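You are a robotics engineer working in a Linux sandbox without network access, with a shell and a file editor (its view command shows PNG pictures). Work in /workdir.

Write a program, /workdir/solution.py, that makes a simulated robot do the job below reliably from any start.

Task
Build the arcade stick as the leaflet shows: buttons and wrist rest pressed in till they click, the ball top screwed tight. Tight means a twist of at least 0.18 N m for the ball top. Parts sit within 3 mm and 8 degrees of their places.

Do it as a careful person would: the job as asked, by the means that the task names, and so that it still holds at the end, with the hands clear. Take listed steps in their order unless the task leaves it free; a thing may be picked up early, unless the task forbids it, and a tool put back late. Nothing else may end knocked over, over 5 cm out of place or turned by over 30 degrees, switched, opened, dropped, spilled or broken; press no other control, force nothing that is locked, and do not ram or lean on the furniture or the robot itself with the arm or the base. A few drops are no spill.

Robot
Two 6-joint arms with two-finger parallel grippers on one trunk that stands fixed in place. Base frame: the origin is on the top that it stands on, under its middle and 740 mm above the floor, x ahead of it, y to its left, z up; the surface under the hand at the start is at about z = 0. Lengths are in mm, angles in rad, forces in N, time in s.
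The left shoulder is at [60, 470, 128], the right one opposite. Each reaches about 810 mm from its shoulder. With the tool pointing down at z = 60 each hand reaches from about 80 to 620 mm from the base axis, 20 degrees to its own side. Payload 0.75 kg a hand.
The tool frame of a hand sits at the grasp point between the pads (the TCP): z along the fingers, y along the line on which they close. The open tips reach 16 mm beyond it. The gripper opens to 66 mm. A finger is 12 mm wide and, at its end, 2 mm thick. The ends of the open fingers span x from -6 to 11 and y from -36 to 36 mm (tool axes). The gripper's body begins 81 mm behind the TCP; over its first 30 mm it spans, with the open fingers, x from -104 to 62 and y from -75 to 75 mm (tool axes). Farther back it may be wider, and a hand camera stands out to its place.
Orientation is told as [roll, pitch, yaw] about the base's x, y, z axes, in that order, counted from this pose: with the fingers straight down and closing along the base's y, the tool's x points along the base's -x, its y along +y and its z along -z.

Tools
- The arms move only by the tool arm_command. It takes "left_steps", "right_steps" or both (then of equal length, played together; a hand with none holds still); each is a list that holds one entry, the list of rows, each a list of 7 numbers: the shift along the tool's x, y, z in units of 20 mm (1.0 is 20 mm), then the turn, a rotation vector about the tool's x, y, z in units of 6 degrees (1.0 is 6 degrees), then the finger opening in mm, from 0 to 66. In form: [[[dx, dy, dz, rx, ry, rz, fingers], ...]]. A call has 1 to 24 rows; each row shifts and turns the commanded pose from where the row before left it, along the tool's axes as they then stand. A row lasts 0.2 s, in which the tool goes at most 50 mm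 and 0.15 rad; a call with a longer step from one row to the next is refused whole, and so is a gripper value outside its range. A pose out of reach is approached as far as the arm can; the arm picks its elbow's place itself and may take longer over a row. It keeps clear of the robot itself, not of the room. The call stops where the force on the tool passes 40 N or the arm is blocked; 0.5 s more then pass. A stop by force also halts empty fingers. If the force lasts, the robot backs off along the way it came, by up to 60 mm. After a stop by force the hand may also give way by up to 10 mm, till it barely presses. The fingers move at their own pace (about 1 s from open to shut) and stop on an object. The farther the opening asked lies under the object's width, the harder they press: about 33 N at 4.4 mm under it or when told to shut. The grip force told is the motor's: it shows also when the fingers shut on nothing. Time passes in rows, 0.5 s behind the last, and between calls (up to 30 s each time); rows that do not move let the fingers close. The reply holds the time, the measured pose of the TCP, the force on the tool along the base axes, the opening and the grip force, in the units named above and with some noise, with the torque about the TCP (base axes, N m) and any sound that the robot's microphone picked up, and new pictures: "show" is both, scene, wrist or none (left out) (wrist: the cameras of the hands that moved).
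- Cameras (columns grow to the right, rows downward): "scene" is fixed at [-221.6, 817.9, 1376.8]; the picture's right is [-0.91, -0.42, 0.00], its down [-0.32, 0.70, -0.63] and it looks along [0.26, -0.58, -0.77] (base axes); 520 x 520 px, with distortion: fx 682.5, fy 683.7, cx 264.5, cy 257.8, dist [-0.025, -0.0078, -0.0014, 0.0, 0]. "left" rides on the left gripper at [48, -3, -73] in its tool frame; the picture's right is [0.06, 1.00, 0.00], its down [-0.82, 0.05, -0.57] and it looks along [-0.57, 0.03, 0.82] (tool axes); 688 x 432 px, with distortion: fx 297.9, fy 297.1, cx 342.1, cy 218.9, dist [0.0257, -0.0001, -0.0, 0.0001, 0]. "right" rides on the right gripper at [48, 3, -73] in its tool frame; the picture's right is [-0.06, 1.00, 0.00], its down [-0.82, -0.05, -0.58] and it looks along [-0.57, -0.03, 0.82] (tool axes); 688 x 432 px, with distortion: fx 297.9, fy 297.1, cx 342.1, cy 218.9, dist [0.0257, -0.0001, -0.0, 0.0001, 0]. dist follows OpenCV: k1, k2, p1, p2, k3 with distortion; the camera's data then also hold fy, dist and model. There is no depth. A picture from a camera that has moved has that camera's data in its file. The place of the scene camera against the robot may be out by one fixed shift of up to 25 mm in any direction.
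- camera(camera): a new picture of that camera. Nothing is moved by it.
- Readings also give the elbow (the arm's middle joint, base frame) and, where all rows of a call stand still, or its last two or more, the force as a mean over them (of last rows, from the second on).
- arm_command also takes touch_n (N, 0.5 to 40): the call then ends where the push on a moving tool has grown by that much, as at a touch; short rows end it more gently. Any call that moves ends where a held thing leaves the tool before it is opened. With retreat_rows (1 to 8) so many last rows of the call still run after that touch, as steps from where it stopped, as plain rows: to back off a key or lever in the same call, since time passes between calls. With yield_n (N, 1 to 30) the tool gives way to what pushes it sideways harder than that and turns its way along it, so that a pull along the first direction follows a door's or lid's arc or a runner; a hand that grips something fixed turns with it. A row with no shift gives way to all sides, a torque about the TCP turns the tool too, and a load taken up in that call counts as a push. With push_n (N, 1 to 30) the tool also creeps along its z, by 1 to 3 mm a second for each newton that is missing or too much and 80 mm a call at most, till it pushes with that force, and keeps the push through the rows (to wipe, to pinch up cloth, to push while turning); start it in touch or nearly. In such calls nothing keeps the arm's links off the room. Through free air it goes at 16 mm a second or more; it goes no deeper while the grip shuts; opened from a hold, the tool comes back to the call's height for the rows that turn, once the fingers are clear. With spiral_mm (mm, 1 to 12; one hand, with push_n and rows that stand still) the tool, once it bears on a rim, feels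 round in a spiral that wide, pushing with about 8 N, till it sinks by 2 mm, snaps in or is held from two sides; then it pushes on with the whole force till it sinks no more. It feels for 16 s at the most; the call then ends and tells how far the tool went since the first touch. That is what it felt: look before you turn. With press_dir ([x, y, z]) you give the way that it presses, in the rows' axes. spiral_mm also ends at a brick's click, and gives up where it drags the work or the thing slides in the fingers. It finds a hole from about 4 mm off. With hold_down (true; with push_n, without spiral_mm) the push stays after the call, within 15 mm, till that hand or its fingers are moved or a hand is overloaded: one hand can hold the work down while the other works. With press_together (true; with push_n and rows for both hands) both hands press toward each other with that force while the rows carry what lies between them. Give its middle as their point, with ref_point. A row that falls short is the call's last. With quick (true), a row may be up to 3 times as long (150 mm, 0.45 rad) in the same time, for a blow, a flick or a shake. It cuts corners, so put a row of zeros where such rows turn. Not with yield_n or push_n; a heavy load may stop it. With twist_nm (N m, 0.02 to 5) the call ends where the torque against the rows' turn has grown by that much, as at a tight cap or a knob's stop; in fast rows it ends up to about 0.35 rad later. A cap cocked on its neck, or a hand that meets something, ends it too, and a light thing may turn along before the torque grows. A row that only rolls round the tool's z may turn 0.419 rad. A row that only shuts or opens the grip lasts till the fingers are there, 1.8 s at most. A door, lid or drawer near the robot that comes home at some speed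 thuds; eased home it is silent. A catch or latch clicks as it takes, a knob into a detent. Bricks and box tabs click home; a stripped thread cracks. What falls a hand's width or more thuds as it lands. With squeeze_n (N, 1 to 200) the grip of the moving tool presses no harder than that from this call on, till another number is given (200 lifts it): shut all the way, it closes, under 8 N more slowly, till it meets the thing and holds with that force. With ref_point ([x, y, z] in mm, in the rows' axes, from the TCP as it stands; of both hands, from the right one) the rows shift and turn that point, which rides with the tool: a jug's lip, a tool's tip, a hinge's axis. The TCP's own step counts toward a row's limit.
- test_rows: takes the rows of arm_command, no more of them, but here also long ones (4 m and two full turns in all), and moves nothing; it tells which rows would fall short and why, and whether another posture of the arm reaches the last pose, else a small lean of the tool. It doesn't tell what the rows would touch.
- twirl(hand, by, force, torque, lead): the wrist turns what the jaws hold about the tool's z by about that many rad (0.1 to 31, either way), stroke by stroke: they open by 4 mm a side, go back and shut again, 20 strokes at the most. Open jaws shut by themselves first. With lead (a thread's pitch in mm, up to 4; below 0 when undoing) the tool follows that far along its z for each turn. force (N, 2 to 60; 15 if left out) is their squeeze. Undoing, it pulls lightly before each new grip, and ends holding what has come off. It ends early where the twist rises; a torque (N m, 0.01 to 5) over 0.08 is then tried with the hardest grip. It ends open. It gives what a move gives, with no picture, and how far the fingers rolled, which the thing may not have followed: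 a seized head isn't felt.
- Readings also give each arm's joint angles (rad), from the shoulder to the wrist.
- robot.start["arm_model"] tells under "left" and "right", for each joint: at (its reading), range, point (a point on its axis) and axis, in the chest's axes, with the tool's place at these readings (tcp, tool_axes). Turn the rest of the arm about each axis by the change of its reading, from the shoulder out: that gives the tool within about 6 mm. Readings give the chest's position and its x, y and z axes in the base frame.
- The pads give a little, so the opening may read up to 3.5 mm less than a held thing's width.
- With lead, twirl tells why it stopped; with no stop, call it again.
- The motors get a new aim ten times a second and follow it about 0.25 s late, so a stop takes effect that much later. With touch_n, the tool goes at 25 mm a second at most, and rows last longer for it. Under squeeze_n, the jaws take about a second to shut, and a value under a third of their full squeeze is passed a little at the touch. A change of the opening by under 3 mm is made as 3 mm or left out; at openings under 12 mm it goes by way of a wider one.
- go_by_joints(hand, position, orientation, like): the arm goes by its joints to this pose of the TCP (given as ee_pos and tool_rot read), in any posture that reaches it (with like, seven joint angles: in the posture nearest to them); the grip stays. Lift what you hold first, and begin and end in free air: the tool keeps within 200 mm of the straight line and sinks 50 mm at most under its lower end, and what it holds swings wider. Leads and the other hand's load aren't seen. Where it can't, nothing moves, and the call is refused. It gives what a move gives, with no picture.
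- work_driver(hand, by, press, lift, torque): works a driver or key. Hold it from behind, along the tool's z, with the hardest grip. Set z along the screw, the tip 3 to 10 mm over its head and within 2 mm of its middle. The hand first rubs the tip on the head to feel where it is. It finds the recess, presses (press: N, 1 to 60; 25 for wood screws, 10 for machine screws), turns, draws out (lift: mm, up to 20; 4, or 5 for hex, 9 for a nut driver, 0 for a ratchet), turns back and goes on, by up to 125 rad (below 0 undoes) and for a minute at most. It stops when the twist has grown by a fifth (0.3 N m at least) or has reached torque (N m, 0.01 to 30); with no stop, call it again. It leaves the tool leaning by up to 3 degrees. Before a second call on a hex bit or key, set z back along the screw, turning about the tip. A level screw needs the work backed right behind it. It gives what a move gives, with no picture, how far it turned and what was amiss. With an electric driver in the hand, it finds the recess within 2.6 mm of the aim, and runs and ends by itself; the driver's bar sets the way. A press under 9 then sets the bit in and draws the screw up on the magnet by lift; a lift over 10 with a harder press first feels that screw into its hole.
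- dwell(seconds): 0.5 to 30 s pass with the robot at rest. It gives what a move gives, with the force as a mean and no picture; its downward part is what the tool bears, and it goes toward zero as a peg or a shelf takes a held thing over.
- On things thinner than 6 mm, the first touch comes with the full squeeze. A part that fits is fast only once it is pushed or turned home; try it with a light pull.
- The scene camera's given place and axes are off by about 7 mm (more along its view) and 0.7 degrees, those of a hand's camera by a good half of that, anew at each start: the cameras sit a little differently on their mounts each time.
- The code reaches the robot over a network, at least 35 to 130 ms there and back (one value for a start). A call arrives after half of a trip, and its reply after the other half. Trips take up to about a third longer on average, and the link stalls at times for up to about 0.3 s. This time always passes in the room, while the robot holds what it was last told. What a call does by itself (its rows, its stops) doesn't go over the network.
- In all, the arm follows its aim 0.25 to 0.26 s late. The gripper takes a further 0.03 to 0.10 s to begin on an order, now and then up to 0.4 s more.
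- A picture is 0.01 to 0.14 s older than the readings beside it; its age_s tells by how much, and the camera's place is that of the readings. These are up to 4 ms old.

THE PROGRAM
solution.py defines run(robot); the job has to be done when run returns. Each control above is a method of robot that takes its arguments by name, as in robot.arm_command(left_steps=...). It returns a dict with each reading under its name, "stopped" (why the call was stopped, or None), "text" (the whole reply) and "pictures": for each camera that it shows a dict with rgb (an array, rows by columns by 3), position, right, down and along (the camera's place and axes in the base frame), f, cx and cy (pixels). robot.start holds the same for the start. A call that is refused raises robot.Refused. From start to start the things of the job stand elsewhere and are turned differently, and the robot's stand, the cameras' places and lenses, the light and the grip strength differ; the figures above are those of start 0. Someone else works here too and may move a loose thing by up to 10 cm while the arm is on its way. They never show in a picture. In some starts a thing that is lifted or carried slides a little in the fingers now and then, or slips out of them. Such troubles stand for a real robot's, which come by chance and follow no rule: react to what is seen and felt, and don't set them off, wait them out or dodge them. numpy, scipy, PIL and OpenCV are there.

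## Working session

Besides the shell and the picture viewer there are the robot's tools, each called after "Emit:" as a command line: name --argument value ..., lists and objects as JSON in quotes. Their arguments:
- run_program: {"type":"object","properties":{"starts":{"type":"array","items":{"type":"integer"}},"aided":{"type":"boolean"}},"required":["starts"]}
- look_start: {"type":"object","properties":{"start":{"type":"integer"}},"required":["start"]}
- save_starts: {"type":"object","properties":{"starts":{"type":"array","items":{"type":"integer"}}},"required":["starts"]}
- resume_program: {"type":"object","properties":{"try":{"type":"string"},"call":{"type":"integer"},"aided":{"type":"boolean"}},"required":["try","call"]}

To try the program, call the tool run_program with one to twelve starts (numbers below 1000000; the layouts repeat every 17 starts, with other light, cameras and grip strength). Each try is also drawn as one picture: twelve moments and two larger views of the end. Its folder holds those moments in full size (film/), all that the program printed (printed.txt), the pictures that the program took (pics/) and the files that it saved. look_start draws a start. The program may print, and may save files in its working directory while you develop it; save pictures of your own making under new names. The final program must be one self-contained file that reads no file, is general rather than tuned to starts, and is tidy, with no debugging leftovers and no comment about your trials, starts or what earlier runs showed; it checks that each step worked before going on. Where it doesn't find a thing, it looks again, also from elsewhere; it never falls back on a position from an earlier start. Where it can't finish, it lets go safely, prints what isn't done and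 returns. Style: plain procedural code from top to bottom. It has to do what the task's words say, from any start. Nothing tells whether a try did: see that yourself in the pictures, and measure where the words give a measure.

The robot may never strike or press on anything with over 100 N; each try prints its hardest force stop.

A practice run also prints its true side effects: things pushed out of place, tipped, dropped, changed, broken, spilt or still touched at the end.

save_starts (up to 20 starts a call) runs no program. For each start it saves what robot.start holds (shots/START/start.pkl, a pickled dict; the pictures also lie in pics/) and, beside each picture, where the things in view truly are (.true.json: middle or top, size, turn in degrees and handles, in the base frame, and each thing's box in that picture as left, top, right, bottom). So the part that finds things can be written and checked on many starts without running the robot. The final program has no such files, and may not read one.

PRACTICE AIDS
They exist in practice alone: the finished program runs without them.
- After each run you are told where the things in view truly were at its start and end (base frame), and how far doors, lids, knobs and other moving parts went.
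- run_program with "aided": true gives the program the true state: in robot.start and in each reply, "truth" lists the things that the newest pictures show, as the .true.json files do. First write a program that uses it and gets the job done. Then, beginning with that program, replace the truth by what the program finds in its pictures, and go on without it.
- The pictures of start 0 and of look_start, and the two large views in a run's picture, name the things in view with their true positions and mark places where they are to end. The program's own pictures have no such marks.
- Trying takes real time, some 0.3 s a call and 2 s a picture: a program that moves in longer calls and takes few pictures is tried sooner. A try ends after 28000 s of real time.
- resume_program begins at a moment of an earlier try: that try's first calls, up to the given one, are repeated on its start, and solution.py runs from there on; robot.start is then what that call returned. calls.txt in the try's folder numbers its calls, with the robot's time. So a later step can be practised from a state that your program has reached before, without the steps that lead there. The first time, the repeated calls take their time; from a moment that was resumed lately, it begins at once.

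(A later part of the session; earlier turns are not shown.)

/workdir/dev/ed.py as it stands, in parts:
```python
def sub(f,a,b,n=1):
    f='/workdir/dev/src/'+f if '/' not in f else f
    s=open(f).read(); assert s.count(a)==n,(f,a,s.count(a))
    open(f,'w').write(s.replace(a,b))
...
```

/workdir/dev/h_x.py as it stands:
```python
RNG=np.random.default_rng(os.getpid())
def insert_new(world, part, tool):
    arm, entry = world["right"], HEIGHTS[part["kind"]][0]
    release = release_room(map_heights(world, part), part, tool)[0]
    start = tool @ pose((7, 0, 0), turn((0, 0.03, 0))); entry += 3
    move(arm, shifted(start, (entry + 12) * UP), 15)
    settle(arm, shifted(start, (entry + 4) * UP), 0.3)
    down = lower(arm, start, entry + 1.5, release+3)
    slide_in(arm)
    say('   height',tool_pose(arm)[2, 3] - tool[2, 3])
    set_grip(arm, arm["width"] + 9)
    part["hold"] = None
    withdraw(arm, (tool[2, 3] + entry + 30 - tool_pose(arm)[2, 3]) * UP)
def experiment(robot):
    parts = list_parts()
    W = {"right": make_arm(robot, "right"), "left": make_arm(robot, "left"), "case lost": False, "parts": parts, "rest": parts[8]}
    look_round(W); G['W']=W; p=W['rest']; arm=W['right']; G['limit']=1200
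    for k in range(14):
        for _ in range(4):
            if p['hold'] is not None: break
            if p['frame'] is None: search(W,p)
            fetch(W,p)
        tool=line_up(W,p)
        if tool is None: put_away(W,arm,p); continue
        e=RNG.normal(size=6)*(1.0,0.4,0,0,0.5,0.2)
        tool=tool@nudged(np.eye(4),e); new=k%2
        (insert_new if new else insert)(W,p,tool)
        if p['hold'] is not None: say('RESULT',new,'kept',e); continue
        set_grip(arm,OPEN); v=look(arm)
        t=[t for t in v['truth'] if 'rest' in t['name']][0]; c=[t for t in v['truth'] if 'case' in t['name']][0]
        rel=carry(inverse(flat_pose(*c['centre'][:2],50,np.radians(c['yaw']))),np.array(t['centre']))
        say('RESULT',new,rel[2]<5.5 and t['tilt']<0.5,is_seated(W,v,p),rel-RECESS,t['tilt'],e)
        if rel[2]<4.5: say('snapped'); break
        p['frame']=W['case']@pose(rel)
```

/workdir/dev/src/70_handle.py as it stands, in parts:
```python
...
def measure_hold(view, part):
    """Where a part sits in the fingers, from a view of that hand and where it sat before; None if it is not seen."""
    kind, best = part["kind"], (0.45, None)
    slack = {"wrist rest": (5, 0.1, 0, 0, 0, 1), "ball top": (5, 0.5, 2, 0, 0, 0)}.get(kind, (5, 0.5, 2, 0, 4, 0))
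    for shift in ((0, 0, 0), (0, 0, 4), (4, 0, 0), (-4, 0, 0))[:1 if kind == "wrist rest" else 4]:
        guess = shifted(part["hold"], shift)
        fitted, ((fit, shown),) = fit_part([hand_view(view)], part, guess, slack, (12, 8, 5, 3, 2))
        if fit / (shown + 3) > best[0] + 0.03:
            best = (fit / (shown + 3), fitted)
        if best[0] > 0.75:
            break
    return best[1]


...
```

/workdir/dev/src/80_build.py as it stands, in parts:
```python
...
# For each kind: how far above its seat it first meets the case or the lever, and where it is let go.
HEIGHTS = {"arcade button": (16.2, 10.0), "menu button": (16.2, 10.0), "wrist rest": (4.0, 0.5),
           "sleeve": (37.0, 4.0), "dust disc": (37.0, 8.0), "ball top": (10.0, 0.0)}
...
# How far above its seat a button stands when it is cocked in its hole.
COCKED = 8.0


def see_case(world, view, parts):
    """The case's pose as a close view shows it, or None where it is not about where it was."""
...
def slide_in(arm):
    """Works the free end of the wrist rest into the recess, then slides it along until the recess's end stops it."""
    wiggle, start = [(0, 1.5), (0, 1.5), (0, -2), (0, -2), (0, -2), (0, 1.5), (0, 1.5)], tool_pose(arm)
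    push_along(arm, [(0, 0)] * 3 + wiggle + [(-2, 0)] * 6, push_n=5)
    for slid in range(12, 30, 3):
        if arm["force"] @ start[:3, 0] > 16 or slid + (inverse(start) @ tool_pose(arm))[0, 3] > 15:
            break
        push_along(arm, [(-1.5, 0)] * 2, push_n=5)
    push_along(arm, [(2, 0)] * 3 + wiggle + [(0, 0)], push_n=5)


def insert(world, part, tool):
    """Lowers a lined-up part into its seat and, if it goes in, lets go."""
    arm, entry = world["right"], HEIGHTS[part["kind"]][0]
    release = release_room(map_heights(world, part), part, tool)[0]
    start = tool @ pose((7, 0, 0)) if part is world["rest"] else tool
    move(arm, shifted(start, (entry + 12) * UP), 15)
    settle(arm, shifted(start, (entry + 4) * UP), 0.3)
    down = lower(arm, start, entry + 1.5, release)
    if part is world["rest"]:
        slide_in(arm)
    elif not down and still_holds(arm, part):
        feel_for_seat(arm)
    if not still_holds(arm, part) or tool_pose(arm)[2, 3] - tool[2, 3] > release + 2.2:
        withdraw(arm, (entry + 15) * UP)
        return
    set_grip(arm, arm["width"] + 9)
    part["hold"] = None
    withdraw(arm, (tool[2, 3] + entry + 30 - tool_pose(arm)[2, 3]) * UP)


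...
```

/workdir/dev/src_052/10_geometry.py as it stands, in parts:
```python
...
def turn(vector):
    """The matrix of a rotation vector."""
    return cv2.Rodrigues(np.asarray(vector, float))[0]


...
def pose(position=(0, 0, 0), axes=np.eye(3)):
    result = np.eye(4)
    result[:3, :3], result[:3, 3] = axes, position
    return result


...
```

```bash
cd /workdir && python3 - <<'E'
exec(open('dev/ed.py').read())
sub('70_handle.py','''    slack = {"wrist rest": (5, 0.1, 0, 0, 0, 1), "ball top": (5, 0.5, 2, 0, 0, 0)}.get(kind, (5, 0.5, 2, 0, 4, 0))
    for shift in ((0, 0, 0), (0, 0, 4), (4, 0, 0), (-4, 0, 0))[:1 if kind == "wrist rest" else 4]:
''','''    slack = {"wrist rest": (5, 0.3, 2, 0, 2, 1), "ball top": (5, 0.5, 2, 0, 0, 0)}.get(kind, (5, 0.5, 2, 0, 4, 0))
    for shift in ((0, 0, 0), (0, 0, 4), (4, 0, 0), (-4, 0, 0)):
''')
sub('80_build.py','''"wrist rest": (4.0, 0.5),''','''"wrist rest": (7.0, 0.5),''')
sub('80_build.py','''COCKED = 8.0
''','''COCKED = 8.0
# How the wrist rest is brought to its recess, in the tool frame: drawn back, with its far end dipping.
REST_APPROACH = pose((7, 0, 0), turn((0, 0.03, 0)))
''')
sub('80_build.py','''    start = tool @ pose((7, 0, 0)) if part is world["rest"] else tool
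''','''    start = tool @ REST_APPROACH if part is world["rest"] else tool
''')
sub('80_build.py','''"""Works the free end of the wrist rest into the recess,''','''"""Works the far end of the wrist rest into the recess,''')
E
python3 - <<'E'
s=open('/workdir/dev/h_x.py').read()
i=s.index('def insert_new'); j=s.index('def experiment')
s=s[:i]+s[j:]
s=s.replace('(insert_new if new else insert)','insert').replace('new=k%2','new=1')
open('/workdir/dev/h_x.py','w').write(s)
E
dev/build.sh dev/h_rec.py dev/h_x.py
```

```text
(no output)
```

Emit:
run_program --starts '[170,175,179,178]' --aided true

```text
start 170: the program ran to its end; ended at 614 s after 460 calls; force stops 0; side effects: none; picture: runs/057_start170/film.png
truly, at the start (base frame, mm): arcade stick case middle [154.0, -208.0, 44.0], turned -175.0 degrees; lever sleeve middle [217.0, -345.0, 13.0], turned -124.0 degrees; dust disc middle [227.0, -411.0, 28.0], turned -95.0 degrees; arcade button middle [237.0, 27.0, 12.0], turned -152.0 degrees; arcade button middle [96.0, 42.0, 12.0], turned 152.0 degrees; arcade button middle [99.0, -18.0, 12.0], turned 147.0 degrees; arcade button middle [232.0, -61.0, 12.0], turned 74.0 degrees; arcade button middle [471.0, 121.0, 12.0], turned 149.0 degrees; arcade button middle [419.0, 34.0, 12.0], turned 85.0 degrees; menu button middle [164.0, 101.0, 12.0], turned 168.0 degrees; menu button middle [321.0, 58.0, 12.0], turned 38.0 degrees; wrist rest middle [369.0, -233.0, 8.0], turned -88.0 degrees; ball top middle [341.0, -110.0, 16.0], turned 38.0 degrees; solid state drive middle [275.0, 182.0, 54.0], turned -90.0 degrees; solid state drive middle [275.0, 225.0, 54.0], turned -90.0 degrees; processor middle [190.0, 205.0, 28.0], turned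 -90.0 degrees
truly, at the end (base frame, mm): arcade stick case middle [155.0, -208.0, 44.0], turned -175.0 degrees; lever sleeve middle [217.0, -345.0, 13.0], turned -124.0 degrees; dust disc middle [227.0, -411.0, 28.0], turned -95.0 degrees; arcade button middle [237.0, 27.0, 12.0], turned -152.0 degrees; arcade button middle [96.0, 42.0, 12.0], turned 152.0 degrees; arcade button middle [99.0, -18.0, 12.0], turned 147.0 degrees; arcade button middle [232.0, -61.0, 12.0], turned 74.0 degrees; arcade button middle [471.0, 121.0, 12.0], turned 149.0 degrees; arcade button middle [419.0, 34.0, 12.0], turned 85.0 degrees; menu button middle [164.0, 101.0, 12.0], turned 168.0 degrees; menu button middle [321.0, 58.0, 12.0], turned 38.0 degrees; wrist rest middle [149.0, -142.0, 55.0], turned -175.0 degrees; ball top middle [341.0, -110.0, 16.0], turned 38.0 degrees; memory bar middle [235.0, 355.0, 31.0], turned -90.0 degrees; memory bar middle [235.0, 315.0, 31.0], turned -90.0 degrees; thumb nut middle [274.0, 268.0, 29.0], turned -90.0 degrees

start 175: the program ran to its end; ended at 739 s after 509 calls; force stops 0; side effects: none; picture: runs/057_start175/film.png
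truly, at the start (base frame, mm): arcade stick case middle [208.0, -194.0, 44.0], turned -170.0 degrees; lever sleeve middle [450.0, -146.0, 13.0], turned 126.0 degrees; dust disc middle [291.0, -387.0, 28.0], turned -93.0 degrees; arcade button middle [206.0, 116.0, 12.0], turned -7.0 degrees; arcade button middle [353.0, 62.0, 12.0], turned -24.0 degrees; arcade button middle [395.0, -206.0, 12.0], turned 156.0 degrees; arcade button middle [464.0, 90.0, 12.0], turned -9.0 degrees; arcade button middle [427.0, 173.0, 12.0], turned 15.0 degrees; arcade button middle [242.0, 21.0, 12.0], turned -110.0 degrees; menu button middle [306.0, 131.0, 12.0], turned -117.0 degrees; menu button middle [347.0, -49.0, 12.0], turned -121.0 degrees; wrist rest middle [487.0, -127.0, 8.0], turned -91.0 degrees; ball top middle [337.0, -478.0, 17.0], turned -13.0 degrees; solid state drive middle [325.0, 232.0, 54.0], turned -90.0 degrees; peg holder middle [291.0, -387.0, 17.0], turned -93.0 degrees; solid state drive middle [325.0, 275.0, 54.0], turned -90.0 degrees
truly, at the end (base frame, mm): arcade stick case middle [116.0, -175.0, 44.0], turned -169.0 degrees; lever sleeve middle [429.0, -150.0, 13.0], turned 135.0 degrees; dust disc middle [291.0, -387.0, 28.0], turned -93.0 degrees; arcade button middle [206.0, 116.0, 12.0], turned -7.0 degrees; arcade button middle [353.0, 62.0, 12.0], turned -24.0 degrees; arcade button middle [395.0, -206.0, 12.0], turned 156.0 degrees; arcade button middle [464.0, 90.0, 12.0], turned -9.0 degrees; arcade button middle [427.0, 173.0, 12.0], turned 15.0 degrees; arcade button middle [242.0, 21.0, 12.0], turned -110.0 degrees; menu button middle [306.0, 131.0, 12.0], turned -117.0 degrees; menu button middle [347.0, -49.0, 12.0], turned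 -121.0 degrees; wrist rest middle [103.0, -110.0, 55.0], turned -169.0 degrees; ball top middle [337.0, -478.0, 17.0], turned -13.0 degrees; memory bar middle [285.0, 405.0, 31.0], turned -90.0 degrees; memory bar middle [285.0, 365.0, 31.0], turned -90.0 degrees; thumb nut middle [277.0, 318.0, 29.0], turned -90.0 degrees
The views of the case do not agree; looking again.

start 179: the program ran to its end; ended at 707 s after 476 calls; force stops 0; side effects: none; picture: runs/057_start179/film.png
truly, at the start (base frame, mm): arcade stick case middle [289.0, -146.0, 44.0], turned 86.0 degrees; lever sleeve middle [400.0, -393.0, 13.0], turned 177.0 degrees; dust disc middle [200.0, -343.0, 28.0], turned -94.0 degrees; arcade button middle [225.0, 41.0, 12.0], turned -65.0 degrees; arcade button middle [90.0, 30.0, 12.0], turned 45.0 degrees; arcade button middle [104.0, -156.0, 12.0], turned 25.0 degrees; arcade button middle [178.0, 104.0, 12.0], turned 100.0 degrees; arcade button middle [368.0, 87.0, 12.0], turned 7.0 degrees; arcade button middle [150.0, -59.0, 12.0], turned -86.0 degrees; menu button middle [437.0, 73.0, 12.0], turned -174.0 degrees; menu button middle [441.0, 119.0, 12.0], turned 171.0 degrees; wrist rest middle [451.0, -182.0, 8.0], turned -92.0 degrees; ball top middle [469.0, -312.0, 17.0], turned -105.0 degrees; solid state drive middle [325.0, 232.0, 54.0], turned -90.0 degrees; solid state drive middle [325.0, 275.0, 54.0], turned -90.0 degrees; processor middle [240.0, 255.0, 28.0], turned -90.0 degrees
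truly, at the end (base frame, mm): arcade stick case middle [287.0, -150.0, 44.0], turned 85.0 degrees; lever sleeve middle [400.0, -393.0, 13.0], turned 177.0 degrees; dust disc middle [200.0, -343.0, 28.0], turned -94.0 degrees; arcade button middle [225.0, 41.0, 12.0], turned -65.0 degrees; arcade button middle [90.0, 30.0, 12.0], turned 45.0 degrees; arcade button middle [104.0, -156.0, 12.0], turned 25.0 degrees; arcade button middle [178.0, 104.0, 12.0], turned 100.0 degrees; arcade button middle [368.0, 87.0, 12.0], turned 7.0 degrees; arcade button middle [150.0, -59.0, 12.0], turned -86.0 degrees; menu button middle [437.0, 73.0, 12.0], turned -174.0 degrees; menu button middle [441.0, 119.0, 12.0], turned 171.0 degrees; wrist rest middle [449.0, -146.0, 8.0], turned 90.0 degrees; ball top middle [469.0, -312.0, 17.0], turned -105.0 degrees; leaflet middle [614.0, -150.0, 133.0], turned -90.0 degrees; memory bar middle [285.0, 405.0, 31.0], turned -90.0 degrees; memory bar middle [285.0, 365.0, 31.0], turned -90.0 degrees

start 178: the program ran to its end; ended at 777 s after 493 calls; force stops 0; side effects: none; picture: runs/057_start178/film.png
truly, at the start (base frame, mm): arcade stick case middle [283.0, -155.0, 44.0], turned 5.0 degrees; lever sleeve middle [431.0, -198.0, 6.0], turned -84.0 degrees; dust disc middle [308.0, -327.0, 28.0], turned -81.0 degrees; arcade button middle [103.0, -26.0, 12.0], turned -15.0 degrees; arcade button middle [565.0, 109.0, 12.0], turned -149.0 degrees; arcade button middle [207.0, 48.0, 12.0], turned -103.0 degrees; arcade button middle [140.0, 42.0, 12.0], turned -113.0 degrees; arcade button middle [118.0, 154.0, 12.0], turned -46.0 degrees; arcade button middle [290.0, 47.0, 12.0], turned -84.0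 degrees; menu button middle [330.0, 106.0, 12.0], turned -51.0 degrees; menu button middle [446.0, 35.0, 12.0], turned 71.0 degrees; wrist rest middle [457.0, -150.0, 8.0], turned -87.0 degrees; ball top middle [385.0, -401.0, 16.0], turned 93.0 degrees; peg holder middle [308.0, -327.0, 17.0], turned -81.0 degrees; solid state drive middle [325.0, 232.0, 54.0], turned -90.0 degrees; processor middle [240.0, 255.0, 28.0], turned -90.0 degrees
truly, at the end (base frame, mm): arcade stick case middle [281.0, -158.0, 44.0], turned 3.0 degrees; lever sleeve middle [439.0, -199.0, 7.0], turned -85.0 degrees; dust disc middle [308.0, -327.0, 28.0], turned -81.0 degrees; arcade button middle [103.0, -26.0, 12.0], turned -15.0 degrees; arcade button middle [565.0, 109.0, 12.0], turned -149.0 degrees; arcade button middle [207.0, 48.0, 12.0], turned -103.0 degrees; arcade button middle [140.0, 42.0, 12.0], turned -113.0 degrees; arcade button middle [118.0, 154.0, 12.0], turned -46.0 degrees; arcade button middle [290.0, 47.0, 12.0], turned -84.0 degrees; menu button middle [330.0, 106.0, 12.0], turned -51.0 degrees; menu button middle [446.0, 35.0, 12.0], turned 71.0 degrees; wrist rest middle [285.0, -224.0, 55.0], turned -177.0 degrees; ball top middle [385.0, -401.0, 16.0], turned 93.0 degrees; peg holder middle [308.0, -327.0, 17.0], turned -81.0 degrees; memory bar middle [285.0, 405.0, 31.0], turned -90.0 degrees; memory bar middle [285.0, 365.0, 31.0], turned -90.0 degrees
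```

```bash
cd /workdir && for r in runs/057_*; do echo "## $r"; grep "RESULT\|PRINT\|snapped\|   !\|None" $r/trace.txt | cut -c1-140 ; done
```

```text
## runs/057_start170
RESULT 1 True True [-0.8 -0.2  5. ] 0 [ 0.1 -0.5 -0.  -0.  -0.1 -0.1]
RESULT 1 True True [ 0.2 -0.3  5. ] 0 [-1.1  0.2  0.   0.   0.5  0.1]
RESULT 1 kept [-0.2 -0.2  0.   0.   0.4 -0. ]
RESULT 1 True True [ 0.2 -0.3  5. ] 0 [ 1.5 -0.1  0.  -0.  -0.  -0.1]
RESULT 1 True True [-0.8 -0.2  5. ] 0 [ 1.2 -1.4 -0.  -0.  -0.2  0.1]
RESULT 1 True True [-0.8 -0.2  5. ] 0 [ 1.4  0.   0.   0.  -0.4 -0.1]
RESULT 1 True True [-0.8 -0.2  5. ] 0 [-0.8  0.7  0.   0.   0.4  0.2]
RESULT 1 True True [-0.8 -0.2  5. ] 0 [ 0.4  0.6 -0.   0.  -0.5  0.2]
RESULT 1 True True [ 0.2 -0.3  5. ] 0 [ 0.3  0.  -0.  -0.  -0.5 -0.4]
RESULT 1 True True [ 0.2 -0.3  5. ] 0 [ 1.7  0.2 -0.  -0.  -0.1 -0.4]
RESULT 1 True True [ 0.2 -0.3  5. ] 0 [ 1.1 -0.  -0.  -0.   0.7  0.1]
RESULT 1 True True [ 0.2 -0.3  5. ] 0 [ 0.1  0.4 -0.   0.   0.  -0.3]
RESULT 1 True True [ 0.2 -0.3  5. ] 0 [-0.1 -0.6  0.   0.  -0.2  0. ]
RESULT 1 True True [ 0.2 -0.3  5. ] 0 [ 0.5  0.1  0.   0.   0.3 -0. ]
## runs/057_start175
PRINT The views of the case do not agree; looking again.
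 85/v33 drag_clear True None
RESULT 1 True True [-0.6 -0.1  5. ] 0 [ 1.2  0.4 -0.  -0.   0.4 -0. ]
RESULT 1 True True [-0.6 -0.1  5. ] 0 [-0.2  0.5  0.   0.  -0.3 -0.1]
RESULT 1 True True [-0.6 -0.1  5. ] 0 [-0.9 -0.   0.   0.  -0.5 -0.1]
RESULT 1 True True [-0.6 -0.1  5. ] 0 [-0.3  0.  -0.  -0.  -0.5  0.1]
RESULT 1 True True [-0.6 -0.1  5. ] 0 [ 0.2  0.5  0.  -0.   0.2  0.1]
RESULT 1 True True [-0.6 -0.1  5. ] 0 [-0.1 -0.2  0.   0.   0.3 -0.1]
RESULT 1 True True [ 0.4 -0.3  5. ] 0 [ 0.3  0.1 -0.  -0.   0.2 -0.2]
RESULT 1 True True [ 0.4 -0.3  5. ] 0 [ 0.4 -0.5  0.   0.   0.1  0.1]
RESULT 1 True True [-0.6 -0.1  5. ] 0 [ 1.1  0.2  0.   0.  -0.2  0.1]
RESULT 1 True True [-0.6 -0.1  5. ] 0 [-0.2  0.1  0.  -0.   0.1  0.1]
RESULT 1 True True [-0.8 -1.1  5. ] 0 [-0.1  0.3  0.  -0.   0.3  0.2]
RESULT 1 True True [-0.6 -0.1  5. ] 0 [-0.4  0.5 -0.   0.  -0.5  0.2]
RESULT 1 True True [ 0.4 -0.3  5. ] 0 [ 0.1 -0.4 -0.  -0.  -0.2 -0.4]
RESULT 1 True True [ 0.4 -0.3  5. ] 0 [-0.5 -0.4 -0.  -0.   0.   0. ]
## runs/057_start178
RESULT 1 True True [ 0.2 -0.3  5. ] 0 [ 0.6 -0.2 -0.   0.  -0.2 -0.2]
RESULT 1 True True [-0.6 -0.1  5. ] 0 [-0.7  0.5  0.  -0.  -0.1  0.1]
RESULT 1 True True [-0.7 -1.1  5. ] 0 [-0.7  0.1 -0.  -0.   0.1 -0. ]
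RESULT 1 True True [-0.6 -0.1  5. ] 0 [-1.2  0.7  0.  -0.   0.6 -0.1]
RESULT 1 True True [-0.6 -0.1  5. ] 0 [ 1.4 -0.1 -0.   0.  -1.1 -0.1]
RESULT 1 True True [-0.6 -0.1  5. ] 0 [-0.2 -0.2  0.   0.  -0.3  0.3]
RESULT 1 True True [ 0.5 -0.1  5. ] 0 [-1.6 -0.7  0.  -0.  -0.1  0.1]
RESULT 1 True True [ 0.5 -0.1  5. ] 0 [ 1.1  0.3  0.  -0.   0.1 -0. ]
RESULT 1 True True [ 0.5 -0.1  5. ] 0 [-0.1 -0.4 -0.  -0.  -0.3  0. ]
RESULT 1 True True [ 0.5 -0.1  5. ] 0 [-0.  -0.5  0.  -0.   0.9  0.2]
RESULT 1 True True [ 0.5 -1.1  5. ] 0 [ 0.8  0.2  0.   0.  -0.4  0.1]
RESULT 1 True True [ 0.5 -0.1  5. ] 0 [-0.2 -0.3  0.   0.   0.3 -0. ]
RESULT 1 True True [ 0.5 -0.1  5. ] 0 [ 0.  -0.8 -0.   0.   0.4  0.2]
RESULT 1 True True [ 0.5 -0.1  5. ] 0 [ 0.5  0.3  0.  -0.   0.6  0.2]
## runs/057_start179
RESULT 1 True True [ 0.6 -0.1  5. ] 0 [-0.7 -0.8  0.  -0.   0.1 -0.2]
RESULT 1 True True [-0.4 -0.2  5. ] 0 [ 0.1 -0.1  0.  -0.   0.2 -0.1]
 108/v24 see_case None
 127/v27 see_case None
RESULT 1 True True [-0.5  0.8  5. ] 0 [-0.   0.8  0.  -0.   0.7  0.2]
 161/v31 see_case None
RESULT 1 True False [-0.4 -0.2  5. ] 0 [-0.   0.6  0.  -0.   0.2  0. ]
 201/v35 see_case None
RESULT 1 True True [-0.3  0.7  5. ] 0 [-0.2 -0.5  0.  -0.   0.2  0.4]
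 238/v39 see_case None
 257/v42 see_case None
RESULT 1 True True [0.7 0.8 5. ] 0 [-0.2  0.4  0.  -0.   0.3  0.2]
 290/v46 see_case None
RESULT 1 True True [0.7 0.8 5. ] 0 [ 0.2 -0.2 -0.   0.  -0.2 -0.1]
 327/v50 see_case None
RESULT 1 True True [ 0.8 -0.2  5. ] 0 [-0.9  0.1 -0.   0.  -0.2 -0.3]
 362/v55 see_case None
RESULT 1 True True [ 0.8 -0.2  5. ] 0 [ 0.8  1.1  0.  -0.   0.2  0. ]
 396/v59 see_case None
RESULT 1 True True [-0.2 -0.3  5. ] 0 [-0.1  0.3  0.   0.  -0.3  0.2]
 432/v63 see_case None
RESULT 1 True True [-0.3  0.7  5. ] 0 [-0.3 -0.2 -0.   0.  -0.2  0.1]
 467/v68 see_case None
```

```bash
cd /workdir && cat dev/build.sh && dev/build.sh && wc -l solution.py && awk 'length>120' solution.py | wc -l && cp solution.py dev/plain_058.py && diff dev/plain_054.py solution.py
```

```text
#!/bin/bash
cd /workdir; cat dev/src/*.py "$@" > solution.py; python3 -m py_compile solution.py && rm -rf __pycache__
2221 solution.py
0
1585,1586c1585,1586
<     slack = {"wrist rest": (5, 0.1, 0, 0, 0, 1), "ball top": (5, 0.5, 2, 0, 0, 0)}.get(kind, (5, 0.5, 2, 0, 4, 0))
<     for shift in ((0, 0, 0), (0, 0, 4), (4, 0, 0), (-4, 0, 0))[:1 if kind == "wrist rest" else 4]:
---
>     slack = {"wrist rest": (5, 0.3, 2, 0, 2, 1), "ball top": (5, 0.5, 2, 0, 0, 0)}.get(kind, (5, 0.5, 2, 0, 4, 0))
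>     for shift in ((0, 0, 0), (0, 0, 4), (4, 0, 0), (-4, 0, 0)):
1845c1845
< HEIGHTS = {"arcade button": (16.2, 10.0), "menu button": (16.2, 10.0), "wrist rest": (4.0, 0.5),
---
> HEIGHTS = {"arcade button": (16.2, 10.0), "menu button": (16.2, 10.0), "wrist rest": (7.0, 0.5),
1849a1850,1851
> # How the wrist rest is brought to its recess, in the tool frame: drawn back, with its far end dipping.
> REST_APPROACH = pose((7, 0, 0), turn((0, 0.03, 0)))
1932c1934
<     """Works the free end of the wrist rest into the recess, then slides it along until the recess's end stops it."""
---
>     """Works the far end of the wrist rest into the recess, then slides it along until the recess's end stops it."""
1946c1948
<     start = tool @ pose((7, 0, 0)) if part is world["rest"] else tool
---
>     start = tool @ REST_APPROACH if part is world["rest"] else tool
1980a1983,1984
>         if part is world["rest"]:
>             slack, spans = (10, 10, 0.5, 0, 0, 0), (24, 12)
```

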